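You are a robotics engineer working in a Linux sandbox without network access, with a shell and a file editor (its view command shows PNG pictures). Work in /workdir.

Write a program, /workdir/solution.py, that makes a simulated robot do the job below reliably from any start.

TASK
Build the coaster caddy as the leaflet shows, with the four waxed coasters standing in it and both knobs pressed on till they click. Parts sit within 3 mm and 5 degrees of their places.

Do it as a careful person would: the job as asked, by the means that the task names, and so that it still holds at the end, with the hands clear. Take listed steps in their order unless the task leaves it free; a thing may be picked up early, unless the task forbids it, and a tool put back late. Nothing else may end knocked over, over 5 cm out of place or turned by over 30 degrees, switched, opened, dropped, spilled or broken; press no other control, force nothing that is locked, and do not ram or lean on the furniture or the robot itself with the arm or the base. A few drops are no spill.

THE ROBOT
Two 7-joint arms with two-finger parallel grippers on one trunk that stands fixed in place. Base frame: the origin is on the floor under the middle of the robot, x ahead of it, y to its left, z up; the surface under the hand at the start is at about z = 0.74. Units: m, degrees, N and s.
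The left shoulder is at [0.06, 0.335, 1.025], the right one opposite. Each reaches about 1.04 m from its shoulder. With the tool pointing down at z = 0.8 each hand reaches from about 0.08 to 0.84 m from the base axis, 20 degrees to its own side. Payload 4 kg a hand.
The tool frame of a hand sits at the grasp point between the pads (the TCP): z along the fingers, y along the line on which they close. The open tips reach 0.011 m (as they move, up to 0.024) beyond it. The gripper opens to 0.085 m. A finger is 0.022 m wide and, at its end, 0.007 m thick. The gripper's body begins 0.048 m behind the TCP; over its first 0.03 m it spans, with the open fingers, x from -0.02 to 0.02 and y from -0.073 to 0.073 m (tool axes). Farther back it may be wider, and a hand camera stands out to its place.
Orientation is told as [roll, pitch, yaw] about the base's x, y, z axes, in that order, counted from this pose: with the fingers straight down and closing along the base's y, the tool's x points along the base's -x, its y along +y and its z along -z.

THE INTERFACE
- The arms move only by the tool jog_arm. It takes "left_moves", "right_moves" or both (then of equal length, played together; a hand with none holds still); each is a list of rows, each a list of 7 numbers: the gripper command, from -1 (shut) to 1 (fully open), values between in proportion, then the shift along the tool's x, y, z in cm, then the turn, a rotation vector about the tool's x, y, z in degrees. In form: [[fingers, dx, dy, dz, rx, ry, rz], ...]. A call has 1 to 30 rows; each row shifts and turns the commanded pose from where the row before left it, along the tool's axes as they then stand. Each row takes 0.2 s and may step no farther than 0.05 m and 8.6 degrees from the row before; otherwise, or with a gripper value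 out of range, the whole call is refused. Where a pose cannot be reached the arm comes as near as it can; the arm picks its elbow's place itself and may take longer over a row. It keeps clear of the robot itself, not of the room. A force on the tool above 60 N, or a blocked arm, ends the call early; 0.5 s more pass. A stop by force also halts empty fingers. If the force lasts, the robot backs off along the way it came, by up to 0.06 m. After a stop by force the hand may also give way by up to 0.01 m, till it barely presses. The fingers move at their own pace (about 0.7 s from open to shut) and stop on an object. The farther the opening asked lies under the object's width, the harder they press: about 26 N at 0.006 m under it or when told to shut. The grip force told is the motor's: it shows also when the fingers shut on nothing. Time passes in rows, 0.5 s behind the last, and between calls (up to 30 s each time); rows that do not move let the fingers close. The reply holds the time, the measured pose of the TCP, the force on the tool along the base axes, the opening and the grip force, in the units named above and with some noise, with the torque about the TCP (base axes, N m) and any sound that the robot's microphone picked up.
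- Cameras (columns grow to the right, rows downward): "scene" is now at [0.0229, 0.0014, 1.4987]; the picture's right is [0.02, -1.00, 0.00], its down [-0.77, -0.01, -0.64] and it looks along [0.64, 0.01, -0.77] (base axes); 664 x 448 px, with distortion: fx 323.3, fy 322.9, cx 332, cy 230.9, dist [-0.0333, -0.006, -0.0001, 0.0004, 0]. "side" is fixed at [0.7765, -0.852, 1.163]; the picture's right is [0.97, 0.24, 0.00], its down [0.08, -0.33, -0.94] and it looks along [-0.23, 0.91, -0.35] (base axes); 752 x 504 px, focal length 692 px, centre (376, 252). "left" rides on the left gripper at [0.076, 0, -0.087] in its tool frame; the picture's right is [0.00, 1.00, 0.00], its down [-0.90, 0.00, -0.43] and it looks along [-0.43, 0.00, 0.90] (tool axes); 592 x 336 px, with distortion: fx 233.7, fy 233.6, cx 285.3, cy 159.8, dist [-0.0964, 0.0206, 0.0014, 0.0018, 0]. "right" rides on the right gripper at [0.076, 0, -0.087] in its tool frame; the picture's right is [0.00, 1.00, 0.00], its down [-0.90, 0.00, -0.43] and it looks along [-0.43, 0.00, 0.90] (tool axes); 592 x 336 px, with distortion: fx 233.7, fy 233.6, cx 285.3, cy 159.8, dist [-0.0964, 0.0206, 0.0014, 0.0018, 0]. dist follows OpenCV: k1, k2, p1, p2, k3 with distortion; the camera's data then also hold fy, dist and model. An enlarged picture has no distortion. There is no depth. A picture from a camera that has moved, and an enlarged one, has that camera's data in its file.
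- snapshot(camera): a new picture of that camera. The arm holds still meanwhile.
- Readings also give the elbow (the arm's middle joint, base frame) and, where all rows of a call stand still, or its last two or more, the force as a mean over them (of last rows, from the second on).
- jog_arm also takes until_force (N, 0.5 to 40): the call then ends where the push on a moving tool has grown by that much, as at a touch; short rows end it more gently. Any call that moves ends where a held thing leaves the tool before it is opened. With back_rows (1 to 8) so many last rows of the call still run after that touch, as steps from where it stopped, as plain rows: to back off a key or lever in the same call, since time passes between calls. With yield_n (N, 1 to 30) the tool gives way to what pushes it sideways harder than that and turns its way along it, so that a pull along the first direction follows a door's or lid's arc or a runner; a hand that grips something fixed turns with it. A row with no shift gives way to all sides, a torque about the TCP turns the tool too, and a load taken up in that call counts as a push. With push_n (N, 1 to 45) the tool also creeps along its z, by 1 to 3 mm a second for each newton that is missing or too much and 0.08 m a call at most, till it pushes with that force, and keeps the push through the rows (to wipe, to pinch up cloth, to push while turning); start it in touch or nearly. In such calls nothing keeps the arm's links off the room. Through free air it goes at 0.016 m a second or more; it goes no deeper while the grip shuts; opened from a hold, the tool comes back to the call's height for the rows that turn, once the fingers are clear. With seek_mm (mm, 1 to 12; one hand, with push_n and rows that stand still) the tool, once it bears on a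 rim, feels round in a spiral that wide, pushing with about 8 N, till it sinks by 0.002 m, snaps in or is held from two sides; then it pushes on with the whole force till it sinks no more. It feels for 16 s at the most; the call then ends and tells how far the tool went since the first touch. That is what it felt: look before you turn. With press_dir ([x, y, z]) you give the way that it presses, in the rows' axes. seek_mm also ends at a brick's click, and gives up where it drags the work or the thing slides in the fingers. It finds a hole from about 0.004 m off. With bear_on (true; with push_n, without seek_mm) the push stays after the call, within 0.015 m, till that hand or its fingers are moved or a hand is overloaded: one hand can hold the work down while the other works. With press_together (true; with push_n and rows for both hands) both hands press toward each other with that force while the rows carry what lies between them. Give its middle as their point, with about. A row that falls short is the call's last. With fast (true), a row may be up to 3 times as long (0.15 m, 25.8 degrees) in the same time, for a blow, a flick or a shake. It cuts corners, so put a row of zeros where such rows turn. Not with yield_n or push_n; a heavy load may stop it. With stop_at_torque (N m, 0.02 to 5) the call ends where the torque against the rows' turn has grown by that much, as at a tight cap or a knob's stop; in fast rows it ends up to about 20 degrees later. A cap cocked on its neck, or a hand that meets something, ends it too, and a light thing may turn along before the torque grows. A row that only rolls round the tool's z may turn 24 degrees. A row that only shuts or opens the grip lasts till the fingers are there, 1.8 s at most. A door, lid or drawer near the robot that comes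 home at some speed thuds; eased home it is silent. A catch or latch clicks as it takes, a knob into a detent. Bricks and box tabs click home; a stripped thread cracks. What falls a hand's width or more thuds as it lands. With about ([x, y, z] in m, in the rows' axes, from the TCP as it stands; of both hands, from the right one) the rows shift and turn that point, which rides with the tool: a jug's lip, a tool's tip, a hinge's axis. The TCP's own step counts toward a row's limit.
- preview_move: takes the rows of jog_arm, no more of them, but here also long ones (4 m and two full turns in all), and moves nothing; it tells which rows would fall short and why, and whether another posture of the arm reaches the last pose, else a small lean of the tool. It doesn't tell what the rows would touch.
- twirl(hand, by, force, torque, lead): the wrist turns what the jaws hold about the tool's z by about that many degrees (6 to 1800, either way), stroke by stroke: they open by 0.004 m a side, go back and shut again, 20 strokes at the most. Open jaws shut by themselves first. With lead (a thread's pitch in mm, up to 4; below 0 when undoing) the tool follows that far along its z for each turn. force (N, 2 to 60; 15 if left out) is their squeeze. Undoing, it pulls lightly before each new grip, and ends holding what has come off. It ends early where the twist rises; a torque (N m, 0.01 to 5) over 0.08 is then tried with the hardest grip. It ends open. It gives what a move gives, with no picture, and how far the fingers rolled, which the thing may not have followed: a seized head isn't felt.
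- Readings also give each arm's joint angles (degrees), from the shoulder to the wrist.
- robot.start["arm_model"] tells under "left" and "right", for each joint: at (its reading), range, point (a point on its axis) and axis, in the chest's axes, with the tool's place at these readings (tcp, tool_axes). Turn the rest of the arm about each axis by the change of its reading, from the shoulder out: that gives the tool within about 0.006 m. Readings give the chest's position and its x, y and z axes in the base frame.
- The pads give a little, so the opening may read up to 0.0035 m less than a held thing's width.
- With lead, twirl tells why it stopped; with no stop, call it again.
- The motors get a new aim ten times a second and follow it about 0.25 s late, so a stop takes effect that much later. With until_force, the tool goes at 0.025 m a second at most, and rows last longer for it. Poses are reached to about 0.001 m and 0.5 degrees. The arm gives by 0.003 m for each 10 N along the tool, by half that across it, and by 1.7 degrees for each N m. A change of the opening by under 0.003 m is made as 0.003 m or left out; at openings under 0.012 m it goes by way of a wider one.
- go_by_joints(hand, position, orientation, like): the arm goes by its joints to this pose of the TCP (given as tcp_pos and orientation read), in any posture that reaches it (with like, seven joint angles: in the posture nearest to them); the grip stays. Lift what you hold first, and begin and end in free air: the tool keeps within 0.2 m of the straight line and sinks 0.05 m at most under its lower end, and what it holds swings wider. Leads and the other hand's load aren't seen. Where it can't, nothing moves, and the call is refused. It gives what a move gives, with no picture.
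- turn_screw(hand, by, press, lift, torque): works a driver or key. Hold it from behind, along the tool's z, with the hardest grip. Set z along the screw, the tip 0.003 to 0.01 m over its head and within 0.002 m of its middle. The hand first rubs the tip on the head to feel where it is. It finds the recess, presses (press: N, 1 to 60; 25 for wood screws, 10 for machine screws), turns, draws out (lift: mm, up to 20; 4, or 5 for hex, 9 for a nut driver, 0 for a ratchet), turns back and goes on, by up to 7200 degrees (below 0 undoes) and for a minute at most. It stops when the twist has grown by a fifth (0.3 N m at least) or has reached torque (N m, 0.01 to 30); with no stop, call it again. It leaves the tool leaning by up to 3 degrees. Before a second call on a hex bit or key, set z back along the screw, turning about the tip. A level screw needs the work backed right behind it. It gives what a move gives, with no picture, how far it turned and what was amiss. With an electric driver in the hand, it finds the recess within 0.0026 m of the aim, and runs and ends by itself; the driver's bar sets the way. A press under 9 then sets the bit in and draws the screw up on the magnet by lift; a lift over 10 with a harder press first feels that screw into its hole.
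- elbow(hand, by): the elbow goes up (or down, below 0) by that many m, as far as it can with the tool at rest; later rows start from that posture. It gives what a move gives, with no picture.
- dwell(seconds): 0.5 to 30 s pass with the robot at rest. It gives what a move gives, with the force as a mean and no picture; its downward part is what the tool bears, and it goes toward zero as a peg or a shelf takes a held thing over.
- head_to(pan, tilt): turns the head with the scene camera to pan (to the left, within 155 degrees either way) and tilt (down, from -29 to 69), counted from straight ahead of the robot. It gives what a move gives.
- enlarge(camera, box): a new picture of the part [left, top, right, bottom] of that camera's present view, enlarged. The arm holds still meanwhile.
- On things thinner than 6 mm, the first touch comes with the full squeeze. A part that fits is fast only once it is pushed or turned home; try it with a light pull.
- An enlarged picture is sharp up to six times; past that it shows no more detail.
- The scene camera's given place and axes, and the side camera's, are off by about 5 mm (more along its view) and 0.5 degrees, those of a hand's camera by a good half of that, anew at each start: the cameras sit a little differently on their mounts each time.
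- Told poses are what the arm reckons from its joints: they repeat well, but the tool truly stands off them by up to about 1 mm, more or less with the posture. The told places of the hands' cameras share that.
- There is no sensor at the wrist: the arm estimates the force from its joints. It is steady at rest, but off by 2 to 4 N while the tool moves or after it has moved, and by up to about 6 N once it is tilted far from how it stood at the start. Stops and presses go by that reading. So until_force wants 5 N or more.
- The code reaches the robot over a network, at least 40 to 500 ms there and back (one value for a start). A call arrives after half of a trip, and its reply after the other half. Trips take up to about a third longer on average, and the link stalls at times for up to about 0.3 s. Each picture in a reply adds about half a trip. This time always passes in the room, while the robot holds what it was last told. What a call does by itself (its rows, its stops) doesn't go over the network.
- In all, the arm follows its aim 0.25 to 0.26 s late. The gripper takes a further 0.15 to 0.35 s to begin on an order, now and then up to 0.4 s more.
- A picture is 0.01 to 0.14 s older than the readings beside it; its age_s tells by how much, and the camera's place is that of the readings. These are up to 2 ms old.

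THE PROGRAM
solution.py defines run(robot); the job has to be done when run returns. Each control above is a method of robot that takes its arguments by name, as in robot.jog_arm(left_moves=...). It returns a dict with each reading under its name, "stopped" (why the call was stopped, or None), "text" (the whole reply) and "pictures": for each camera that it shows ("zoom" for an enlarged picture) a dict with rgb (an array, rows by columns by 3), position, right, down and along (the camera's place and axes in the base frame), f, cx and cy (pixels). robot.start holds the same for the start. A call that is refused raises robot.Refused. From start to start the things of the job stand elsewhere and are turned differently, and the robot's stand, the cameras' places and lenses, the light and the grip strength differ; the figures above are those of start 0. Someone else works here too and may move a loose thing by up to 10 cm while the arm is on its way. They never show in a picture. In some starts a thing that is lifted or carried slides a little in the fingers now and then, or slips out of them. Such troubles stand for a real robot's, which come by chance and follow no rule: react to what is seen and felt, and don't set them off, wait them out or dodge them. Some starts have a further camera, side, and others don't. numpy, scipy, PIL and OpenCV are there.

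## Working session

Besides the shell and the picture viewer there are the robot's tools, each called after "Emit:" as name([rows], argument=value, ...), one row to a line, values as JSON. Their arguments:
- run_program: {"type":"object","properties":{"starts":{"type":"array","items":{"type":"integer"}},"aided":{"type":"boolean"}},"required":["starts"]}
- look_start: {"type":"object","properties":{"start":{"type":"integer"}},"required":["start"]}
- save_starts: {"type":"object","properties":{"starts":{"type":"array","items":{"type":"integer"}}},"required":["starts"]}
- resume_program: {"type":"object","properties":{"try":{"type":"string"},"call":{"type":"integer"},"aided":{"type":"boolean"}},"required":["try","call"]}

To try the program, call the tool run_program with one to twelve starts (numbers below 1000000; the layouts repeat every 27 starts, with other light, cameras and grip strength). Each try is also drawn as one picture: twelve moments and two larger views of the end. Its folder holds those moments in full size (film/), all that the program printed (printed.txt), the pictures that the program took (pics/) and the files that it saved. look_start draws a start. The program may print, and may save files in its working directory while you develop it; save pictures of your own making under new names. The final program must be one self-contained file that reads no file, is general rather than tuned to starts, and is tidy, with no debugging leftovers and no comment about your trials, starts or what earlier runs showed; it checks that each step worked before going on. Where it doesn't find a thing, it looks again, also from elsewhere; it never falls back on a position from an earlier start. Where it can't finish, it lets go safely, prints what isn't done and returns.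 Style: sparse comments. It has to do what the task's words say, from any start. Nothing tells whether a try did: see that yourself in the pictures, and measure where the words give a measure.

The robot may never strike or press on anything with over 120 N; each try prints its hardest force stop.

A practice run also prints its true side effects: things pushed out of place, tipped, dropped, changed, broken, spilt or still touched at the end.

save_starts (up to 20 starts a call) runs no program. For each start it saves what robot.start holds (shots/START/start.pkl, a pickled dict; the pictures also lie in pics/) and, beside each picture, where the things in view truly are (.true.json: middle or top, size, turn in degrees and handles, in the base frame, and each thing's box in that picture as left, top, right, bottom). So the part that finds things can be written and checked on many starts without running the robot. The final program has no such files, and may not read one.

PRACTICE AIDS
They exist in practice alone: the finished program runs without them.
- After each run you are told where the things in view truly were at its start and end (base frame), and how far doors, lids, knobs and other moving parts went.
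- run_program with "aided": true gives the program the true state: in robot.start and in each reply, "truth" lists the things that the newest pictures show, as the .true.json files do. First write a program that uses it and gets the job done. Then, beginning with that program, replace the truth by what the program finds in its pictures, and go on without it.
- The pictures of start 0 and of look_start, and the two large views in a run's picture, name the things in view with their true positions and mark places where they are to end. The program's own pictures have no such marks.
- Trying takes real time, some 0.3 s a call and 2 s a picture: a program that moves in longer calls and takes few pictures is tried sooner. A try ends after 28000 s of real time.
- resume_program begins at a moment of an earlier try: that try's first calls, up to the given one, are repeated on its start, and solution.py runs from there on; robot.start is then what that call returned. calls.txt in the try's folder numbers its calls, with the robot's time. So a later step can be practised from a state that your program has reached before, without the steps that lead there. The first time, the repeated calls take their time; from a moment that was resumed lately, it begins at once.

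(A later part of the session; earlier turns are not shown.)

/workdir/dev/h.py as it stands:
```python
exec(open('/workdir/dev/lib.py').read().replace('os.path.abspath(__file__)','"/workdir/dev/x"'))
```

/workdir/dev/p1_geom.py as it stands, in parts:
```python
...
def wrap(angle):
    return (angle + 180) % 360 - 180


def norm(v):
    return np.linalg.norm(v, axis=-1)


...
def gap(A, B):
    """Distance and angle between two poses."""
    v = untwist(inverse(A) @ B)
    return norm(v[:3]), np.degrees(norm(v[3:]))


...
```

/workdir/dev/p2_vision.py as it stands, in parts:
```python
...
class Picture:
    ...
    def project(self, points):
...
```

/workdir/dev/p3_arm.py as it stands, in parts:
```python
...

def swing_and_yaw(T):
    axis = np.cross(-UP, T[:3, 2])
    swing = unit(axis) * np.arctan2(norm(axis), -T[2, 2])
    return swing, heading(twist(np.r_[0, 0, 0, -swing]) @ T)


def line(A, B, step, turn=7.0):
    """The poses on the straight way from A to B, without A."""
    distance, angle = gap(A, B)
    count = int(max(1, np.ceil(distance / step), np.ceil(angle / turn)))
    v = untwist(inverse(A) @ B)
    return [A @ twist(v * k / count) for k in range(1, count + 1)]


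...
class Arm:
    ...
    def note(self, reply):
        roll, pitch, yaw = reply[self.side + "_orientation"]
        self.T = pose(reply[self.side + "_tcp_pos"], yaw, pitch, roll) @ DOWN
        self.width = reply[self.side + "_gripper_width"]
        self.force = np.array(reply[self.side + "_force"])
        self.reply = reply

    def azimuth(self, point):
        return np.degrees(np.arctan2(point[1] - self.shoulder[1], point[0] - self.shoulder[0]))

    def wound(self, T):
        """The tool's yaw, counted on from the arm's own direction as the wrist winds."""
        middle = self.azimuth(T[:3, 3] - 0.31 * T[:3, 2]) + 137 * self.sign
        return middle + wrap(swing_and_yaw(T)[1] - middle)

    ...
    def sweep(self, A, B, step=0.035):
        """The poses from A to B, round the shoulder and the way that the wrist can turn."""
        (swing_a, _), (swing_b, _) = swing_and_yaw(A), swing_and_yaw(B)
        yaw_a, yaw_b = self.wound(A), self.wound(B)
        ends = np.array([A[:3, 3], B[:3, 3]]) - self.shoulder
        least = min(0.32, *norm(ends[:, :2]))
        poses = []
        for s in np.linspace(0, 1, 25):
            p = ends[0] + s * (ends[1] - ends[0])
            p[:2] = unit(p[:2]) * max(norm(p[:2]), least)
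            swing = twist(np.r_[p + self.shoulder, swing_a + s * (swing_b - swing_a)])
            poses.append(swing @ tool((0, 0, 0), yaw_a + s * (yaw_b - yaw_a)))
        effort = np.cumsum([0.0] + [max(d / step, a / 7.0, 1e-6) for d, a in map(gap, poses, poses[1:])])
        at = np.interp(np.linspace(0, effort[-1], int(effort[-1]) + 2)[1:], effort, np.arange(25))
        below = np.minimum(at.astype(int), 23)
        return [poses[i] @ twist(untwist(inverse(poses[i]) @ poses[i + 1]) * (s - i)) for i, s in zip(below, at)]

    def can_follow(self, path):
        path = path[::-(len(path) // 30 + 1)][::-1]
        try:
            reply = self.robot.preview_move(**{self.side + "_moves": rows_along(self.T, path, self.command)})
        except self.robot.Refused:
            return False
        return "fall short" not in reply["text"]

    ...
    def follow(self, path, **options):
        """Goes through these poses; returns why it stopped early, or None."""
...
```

View /workdir/tmp/a.png

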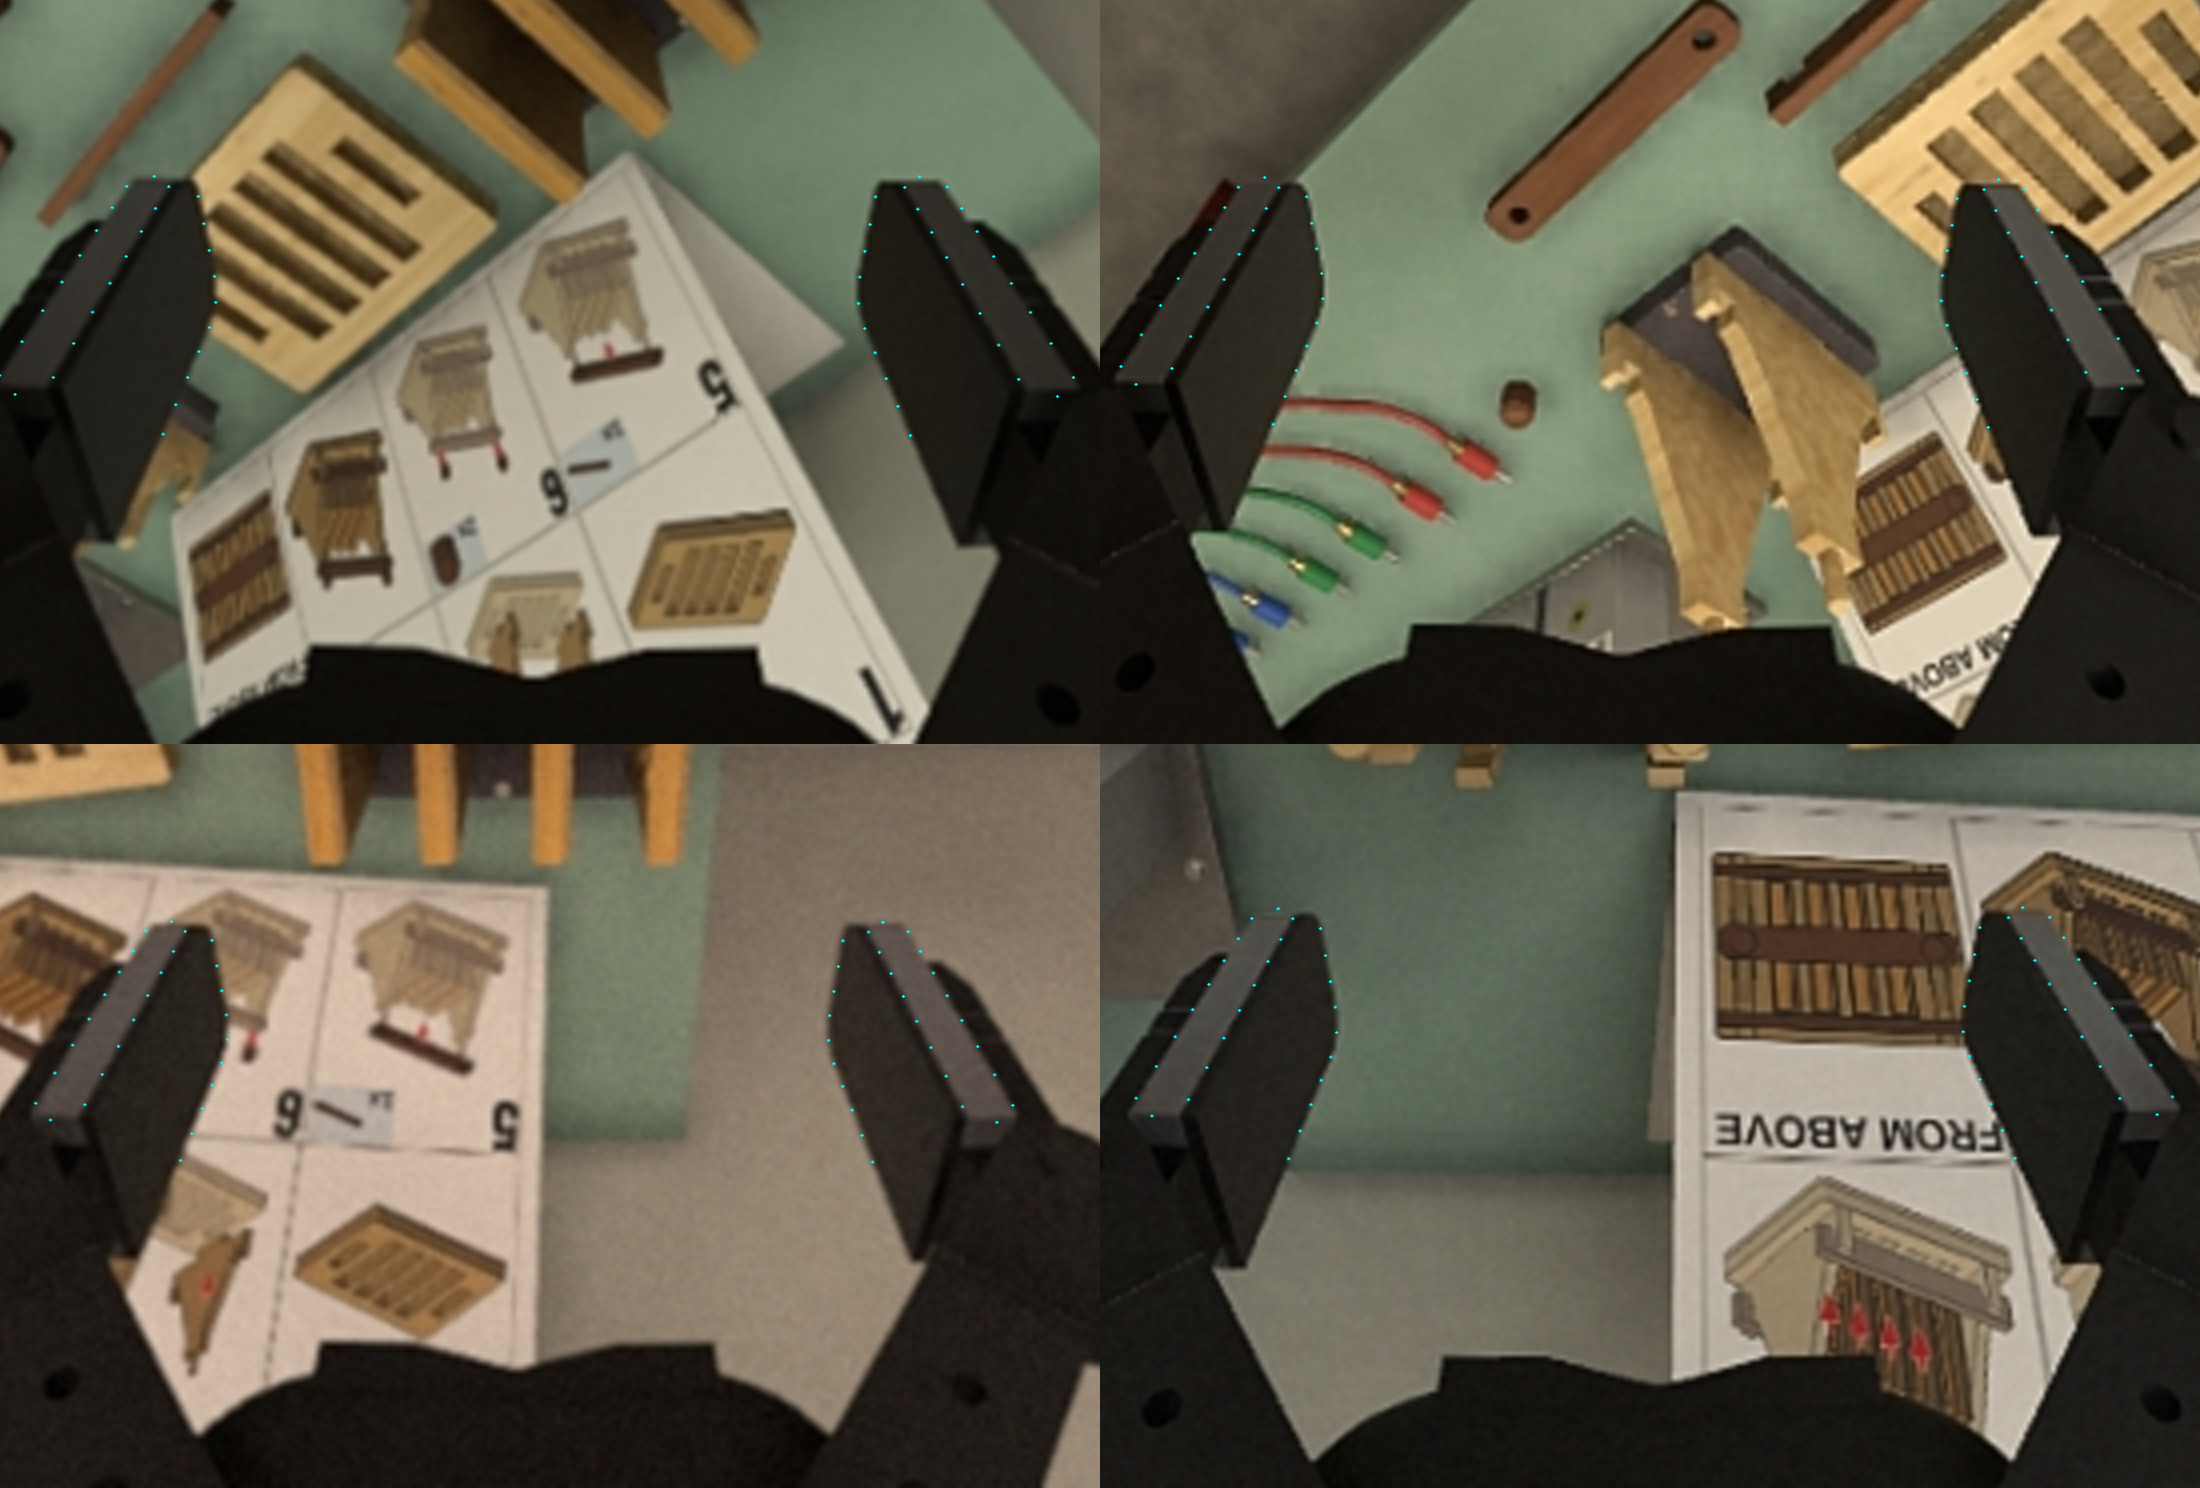

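```bash
cd /workdir; cat > dev/collect.py <<'E'


def run(robot):
    import pickle
    arms = [Arm(robot, s) for s in ("left", "right")]
    log = []
    for arm in arms:
        up = arm.T.copy(); up[2, 3] = 1.1
        path = line(arm.T, up, 0.03) + arm.sweep(up, arm.rest)
        print(arm.can_follow(path), arm.follow(path), gap(arm.T, arm.rest), arm.reply[arm.side + "_joint angles"], arm.reply[arm.side + "_elbow"])
    r = robot.head_to(pan=-8, tilt=56)
    print(r["text"][:300])
    r = robot.snapshot(camera="scene")
    log.append((r["pictures"]["scene"], r.get("truth")))
    p = Picture(r["pictures"]["scene"])
    px = p.project(np.array([(0.2, 0.36, .74), (0.2, -0.58, .74), (0.95, 0.25, .95), (0.95, -0.5, .95)]))
    lo, hi = np.clip(px.min(0), 0, p.size), np.clip(px.max(0), 0, p.size)
    print(lo, hi)
    r = robot.enlarge(camera="scene", box=[int(v) for v in (*lo, *hi)])
    print(r["pictures"]["zoom"]["rgb"].shape)
    log.append((r["pictures"]["zoom"], r.get("truth")))
    pickle.dump(log, open("log.pkl", "wb"))
E
cat dev/p1_geom.py dev/p2_vision.py dev/p3_arm.py dev/collect.py > solution.py
```

```text
(no output)
```

Emit:
run_program(starts=[27,48], aided=true)

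```text
start 27: the program ran to its end; ended at 12 s after 7 calls; force stops 0; side effects: none; picture: runs/010_start27/film.png
truly, at the start (base frame, m): caddy base middle [0.67, 0.028, 0.75], turned -44.0 degrees; waxed coaster middle [0.45, 0.236, 0.792], turned 45.0 degrees; waxed coaster middle [0.482, 0.204, 0.792], turned 45.0 degrees; waxed coaster middle [0.515, 0.171, 0.792], turned 45.0 degrees; waxed coaster middle [0.547, 0.139, 0.792], turned 45.0 degrees; caddy end piece middle [0.783, -0.098, 0.83], turned -45.0 degrees; caddy rail middle [0.433, 0.063, 0.751], turned -12.0 degrees; caddy end piece middle [0.829, -0.143, 0.83], turned -45.0 degrees; caddy rail middle [0.594, -0.054, 0.751], turned 137.0 degrees; caddy handle bar middle [0.668, -0.19, 0.746], turned -43.0 degrees; caddy knob middle [0.85, -0.244, 0.751], turned 105.0 degrees; caddy knob middle [0.533, -0.119, 0.751], turned 132.0 degrees; coaster caddy leaflet middle [0.833, 0.122, 0.873], turned -45.0 degrees
truly, at the end (base frame, m): caddy base middle [0.67, 0.028, 0.75], turned -44.0 degrees; waxed coaster middle [0.45, 0.236, 0.792], turned 45.0 degrees; waxed coaster middle [0.482, 0.204, 0.792], turned 45.0 degrees; waxed coaster middle [0.515, 0.171, 0.792], turned 45.0 degrees; waxed coaster middle [0.547, 0.139, 0.792], turned 45.0 degrees; caddy end piece middle [0.783, -0.098, 0.83], turned -45.0 degrees; caddy rail middle [0.433, 0.063, 0.751], turned -12.0 degrees; caddy end piece middle [0.829, -0.143, 0.83], turned -45.0 degrees; caddy rail middle [0.594, -0.054, 0.751], turned 137.0 degrees; caddy handle bar middle [0.668, -0.19, 0.746], turned -43.0 degrees; caddy knob middle [0.85, -0.244, 0.751], turned 105.0 degrees; caddy knob middle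 [0.533, -0.119, 0.751], turned 132.0 degrees
True None (np.float64(0.0014798648586950743), np.float64(0.14142134726242403)) [-75.1, 5.5, 0.1, 90.9, 0.0, 83.7, 135.3] [0.0649, 0.37, 1.4439]
True None (np.float64(0.0014177446878757731), np.float64(0.22360677504514553)) [-105.2, 7.5, -34.1, 90.1, 4.2, 83.8, 130.6] [0.0399, -0.378, 1.4417]
clock: 11.9
left_tcp_pos: [0.151, 0.6697, 1.0995]
left_orientation: [0.0, 0.1, 119.9]
left_force: [0.0, 1.6, 0.8]
left_moment: [-0.25, 0.09, -0.08]
left_gripper_width: 0.0851
left_grip_force: 0.1
left_joint angles: [-75.1, 5.4, 0.1, 90.9, 0.0, 83.7, 135.4]
left_elbow: [0.0649, 0.37, 1.4439]
right_tc
[146.14101269  58.31766947] [562.82757153 377.04147068]
(447, 664, 3)

start 48: the program ran to its end; ended at 14 s after 8 calls; force stops 0; side effects: none; picture: runs/010_start48/film.png
truly, at the start (base frame, m): caddy base middle [0.377, -0.197, 0.75], turned -124.0 degrees; waxed coaster middle [0.435, 0.099, 0.792], turned 0.0 degrees; waxed coaster middle [0.435, 0.053, 0.792], turned 0.0 degrees; waxed coaster middle [0.435, 0.007, 0.792], turned 0.0 degrees; waxed coaster middle [0.435, -0.039, 0.792], turned 0.0 degrees; caddy end piece middle [0.435, -0.373, 0.83], turned -90.0 degrees; caddy rail middle [0.229, -0.021, 0.751], turned -93.0 degrees; caddy end piece middle [0.435, -0.437, 0.83], turned -90.0 degrees; caddy rail middle [0.312, 0.02, 0.751], turned -105.0 degrees; caddy handle bar middle [0.328, -0.504, 0.746], turned 171.0 degrees; caddy knob middle [0.55, -0.495, 0.751], turned 132.0 degrees; caddy knob middle [0.332, -0.355, 0.751], turned 126.0 degrees; red hose plug middle [0.395, -0.632, 0.747], turned -90.0 degrees; green hose plug middle [0.395, -0.69, 0.747], turned -90.0 degrees;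 red hose plug middle [0.395, -0.578, 0.747], turned -90.0 degrees; green hose plug middle [0.395, -0.744, 0.747], turned -90.0 degrees
truly, at the end (base frame, m): caddy base middle [0.377, -0.197, 0.75], turned -124.0 degrees; waxed coaster middle [0.435, 0.099, 0.792], turned 0.0 degrees; waxed coaster middle [0.435, 0.053, 0.792], turned 0.0 degrees; waxed coaster middle [0.435, 0.007, 0.792], turned 0.0 degrees; waxed coaster middle [0.435, -0.039, 0.792], turned 0.0 degrees; caddy end piece middle [0.435, -0.373, 0.83], turned -90.0 degrees; caddy rail middle [0.229, -0.021, 0.751], turned -93.0 degrees; caddy end piece middle [0.435, -0.437, 0.83], turned -90.0 degrees; caddy rail middle [0.312, 0.02, 0.751], turned -105.0 degrees; caddy handle bar middle [0.328, -0.504, 0.746], turned 171.0 degrees; caddy knob middle [0.55, -0.495, 0.751], turned 132.0 degrees; caddy knob middle [0.332, -0.355, 0.751], turned 126.0 degrees; red trainer hose middle [0.303, -0.643, 0.744]; green trainer hose middle [0.303, -0.755, 0.744]; green hose plug middle [0.395, -0.69, 0.747], turned -90.0 degrees; red hose plug middle [0.395, -0.632, 0.747], turned -90.0 degrees
True None (np.float64(0.0006782329983125324), np.float64(0.24487766449526827)) [-13.8, 9.7, 73.6, 92.3, -9.3, 85.2, 147.8] [0.1329, 0.3581, 1.438]
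True None (np.float64(0.0006782329983127034), np.float64(0.17325543476926247)) [-14.8, 39.8, 113.2, 92.6, -36.9, 102.4, -175.4] [0.3213, -0.414, 1.344]
clock: 14.0
left_tcp_pos: [0.1499, 0.6699, 1.1005]
left_orientation: [0.1, 0.0, 120.1]
left_force: [-0.3, -0.3, 0.0]
left_moment: [0.02, 0.06, 0.26]
left_gripper_width: 0.0853
left_grip_force: 0.0
left_joint angles: [-13.7, 9.6, 73.5, 92.4, -9.1, 85.0, 147.7]
left_elbow: [0.132, 0.358, 1.4391]
right
[149.22907049  61.8952419 ] [557.59070758 375.36948438]
(447, 664, 3)
```

View /workdir/runs/010_start48/film.png

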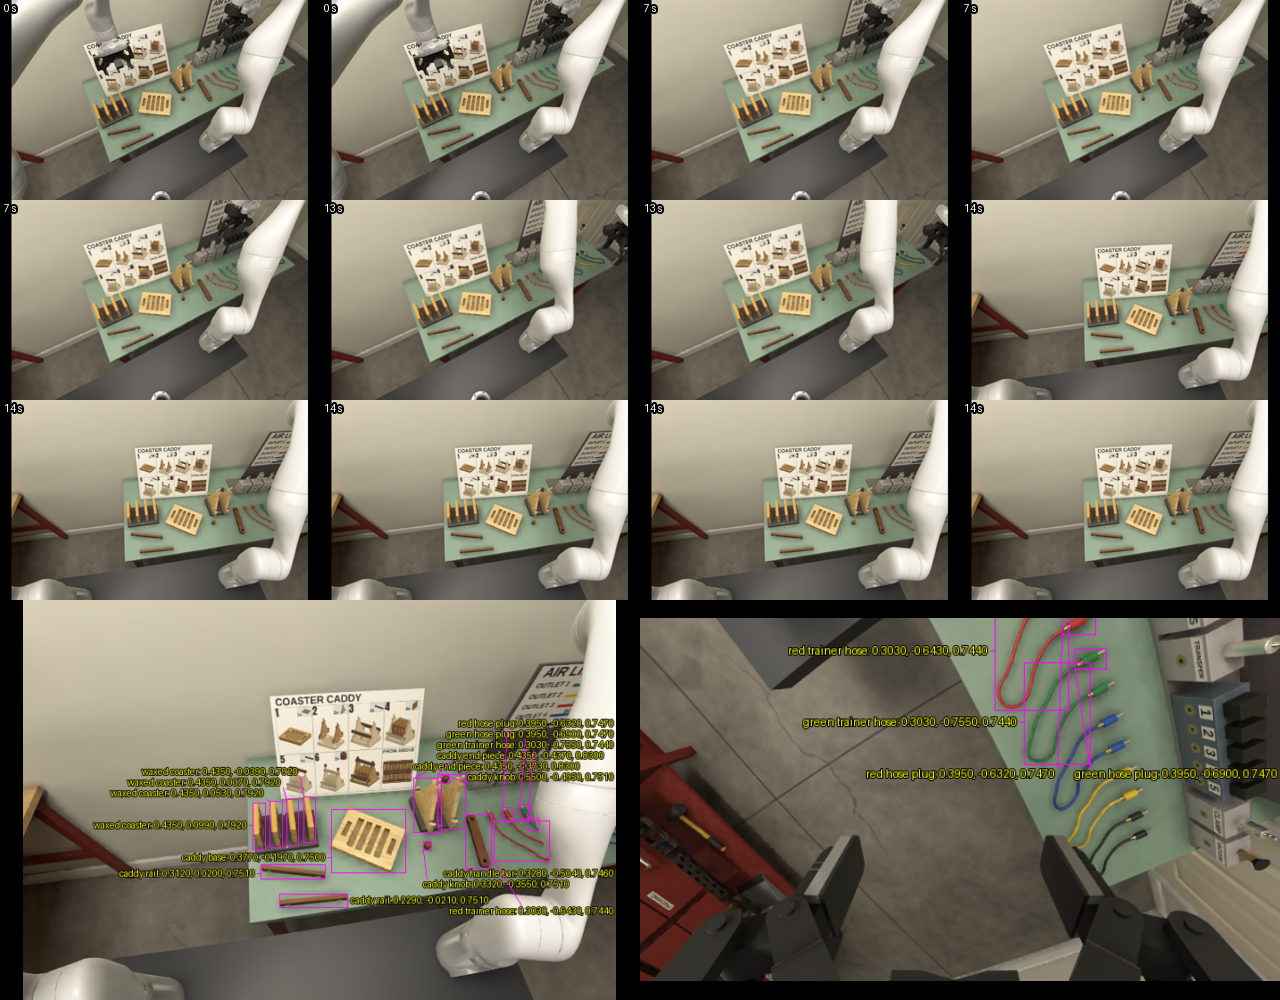

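```bash
cd /workdir; ls runs/010_start48 runs/010_start48/pics; cat runs/010_start48/calls.txt | cut -c1-300
```

```text
runs/010_start48:
calls.txt
film
film.png
log.pkl
pics
printed.txt
solution.py

runs/010_start48/pics:
000_left.json
000_left.png
000_right.json
000_right.png
000_scene.json
000_scene.png
000_side.json
000_side.png
009_scene.json
009_scene.png
010_zoom.json
010_zoom.png
1 0.1 s preview_move
2 6.9 s jog_arm
3 7.7 s jog_arm
4 7.8 s preview_move
5 12.7 s jog_arm
6 14.0 s head_to
7 14.1 s snapshot
8 14.2 s enlarge
```

```bash
cd /workdir; cat > tmp/a.py <<'E'
exec(open('dev/h.py').read())
class Rb: pass
for s in range(27):
    r=Rb(); r.start=pickle.load(open(f'shots/{s}/start.pkl','rb'))
    out=[]
    for h in ('left','right'):
        a=Arm(r,h); out+= [np.array(r.start[h+'_joint angles']).round().astype(int), round(-a.azimuth(a.T[:3,3]))]
    print(s,*out)
E
python3 tmp/a.py
```

```text
0 [  3  16 -29  84   8  81 147] 26 [ -6  29 -42  75  19  82 145] -19
1 [-27  20 -66  89  18  83 140] 21 [-22  32 -55  90  27  73 143] -14
2 [ -7  13 -36  86   8  83 150] 22 [-24  34 -54  82  28  77 150] -8
3 [-38  36 -67  93  34  74 145] 4 [  0  34 -40  76  21  78 141] -23
4 [-16  21 -37  86  13  77 158] 11 [-20  31 -55  85  26  77 143] -15
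5 [  9  36 -31  73  18  76 141] 26 [-39  33 -79  85  32  88 141] -8
6 [-32  33 -72  83  31  86 140] 11 [ -1  20 -39  86  12  78 142] -27
7 [ -1  13 -30  85   7  83 151] 23 [-28  32 -68  81  29  87 142] -13
8 [ 43  20  -4  83   1  77 134] 46 [   2   36   38   74  -22   77 -144] 18
9 [ -2  20 -22  82   7  80 161] 13 [-15  32 -49  87  25  72 142] -16
10 [-18  20 -37  90  12  74 159] 9 [ 13  21 -26  76   9  85 142] -31
11 [-25  31 -63  82  27  84 143] 13 [ -8  32 -46  79  23  79 142] -20
12 [ -5  15 -37  85   9  83 148] 23 [-41  31 -79  84  31  90 143] -7
13 [  0  29 -29  83  14  72 149] 19 [-23  18 -59  87  16  84 143] -22
14 [  0  32 -36  79  19  75 144] 22 [-18  29 -53  80  23  82 145] -15
15 [ 40  20  -5  90   2  70 134] 45 [  25   22   50   92  -17   74 -152] 9
16 [ 25  26 -16  79   7  76 139] 36 [  15   39   52   76  -30   80 -144] 12
17 [-50  32 -84  90  32  87 144] 3 [ -5  18 -41  83  12  84 144] -26
18 [-12  19 -51  83  15  85 142] 25 [-42  40 -85  93  40  84 134] -7
19 [-13  29 -45  85  21  75 146] 16 [-14  30 -47  86  22  74 145] -16
20 [ -9  22 -52  82  18  84 137] 27 [-41  40 -84  92  40  84 134] -8
21 [ 44  22  -4  81   2  77 132] 47 [ -13   26   31   77  -13   81 -136] 32
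22 [-17  26 -47  83  19  79 150] 14 [-19  33 -59  81  28  82 140] -17
23 [-34  28 -83  89  28  88 131] 21 [-22  32 -57  88  27  76 142] -14
24 [ -4  21 -24  84   8  77 160] 13 [-27  32 -66  82  29  84 141] -13
25 [-17  32 -52  86  25  75 142] 16 [-19  33 -56  85  28  77 140] -16
26 [  2  24 -42  82  16  80 136] 30 [  38   25   67   92  -23   79 -149] 6
```

```bash
cd /workdir; python3 - <<'E'
s=open('dev/p3_arm.py').read()
a=s.index('    def wound('); b=s.index('        ends = np.array')
s=s[:a]+'''    def winding(self, T, about=165):
        """The tool's yaw against the arm's own direction; the wrist turns through 0 to 360."""
        turn = self.sign * (swing_and_yaw(T)[1] - self.azimuth(T))
        return about + wrap(turn - about)

    def strain(self, T):
        """0 well within reach, 1 at its limit."""
        distance, turn = norm(wrist(T) - self.shoulder), self.winding(T)
        return max(0.0, (distance - 0.66) / 0.06, (0.34 - distance) / 0.07, (10 - turn) / 28, (turn - 310) / 40)

    def sweep(self, A, B, from_here=True, step=0.035):
        """The poses from A to B, round the shoulder and the way that the wrist can turn."""
        (swing_a, _), (swing_b, _) = swing_and_yaw(A), swing_and_yaw(B)
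        turn_a = self.winding(A, 180 - self.joints[6]) if from_here else self.winding(A)
        yaw_a, yaw_b = self.azimuth(A) + self.sign * turn_a, self.azimuth(B) + self.sign * self.winding(B)
'''+s[b:]
s=s.replace('''    def azimuth(self, point):
        return np.degrees(np.arctan2(point[1] - self.shoulder[1], point[0] - self.shoulder[0]))
''','''    def azimuth(self, T):
        x, y, _ = wrist(T) - self.shoulder
        return np.degrees(np.arctan2(y, x))
''')
s=s.replace('''def swing_and_yaw(T):''','''def wrist(T):
    return T[:3, 3] - 0.31 * T[:3, 2]


def swing_and_yaw(T):''')
s=s.replace('''        self.reply = reply
''','''        self.joints = reply[self.side + "_joint angles"]
        self.reply = reply
''')
open('dev/p3_arm.py','w').write(s)
E
cat dev/p1_geom.py dev/p2_vision.py dev/p3_arm.py dev/collect.py > solution.py
```

```text
(no output)
```

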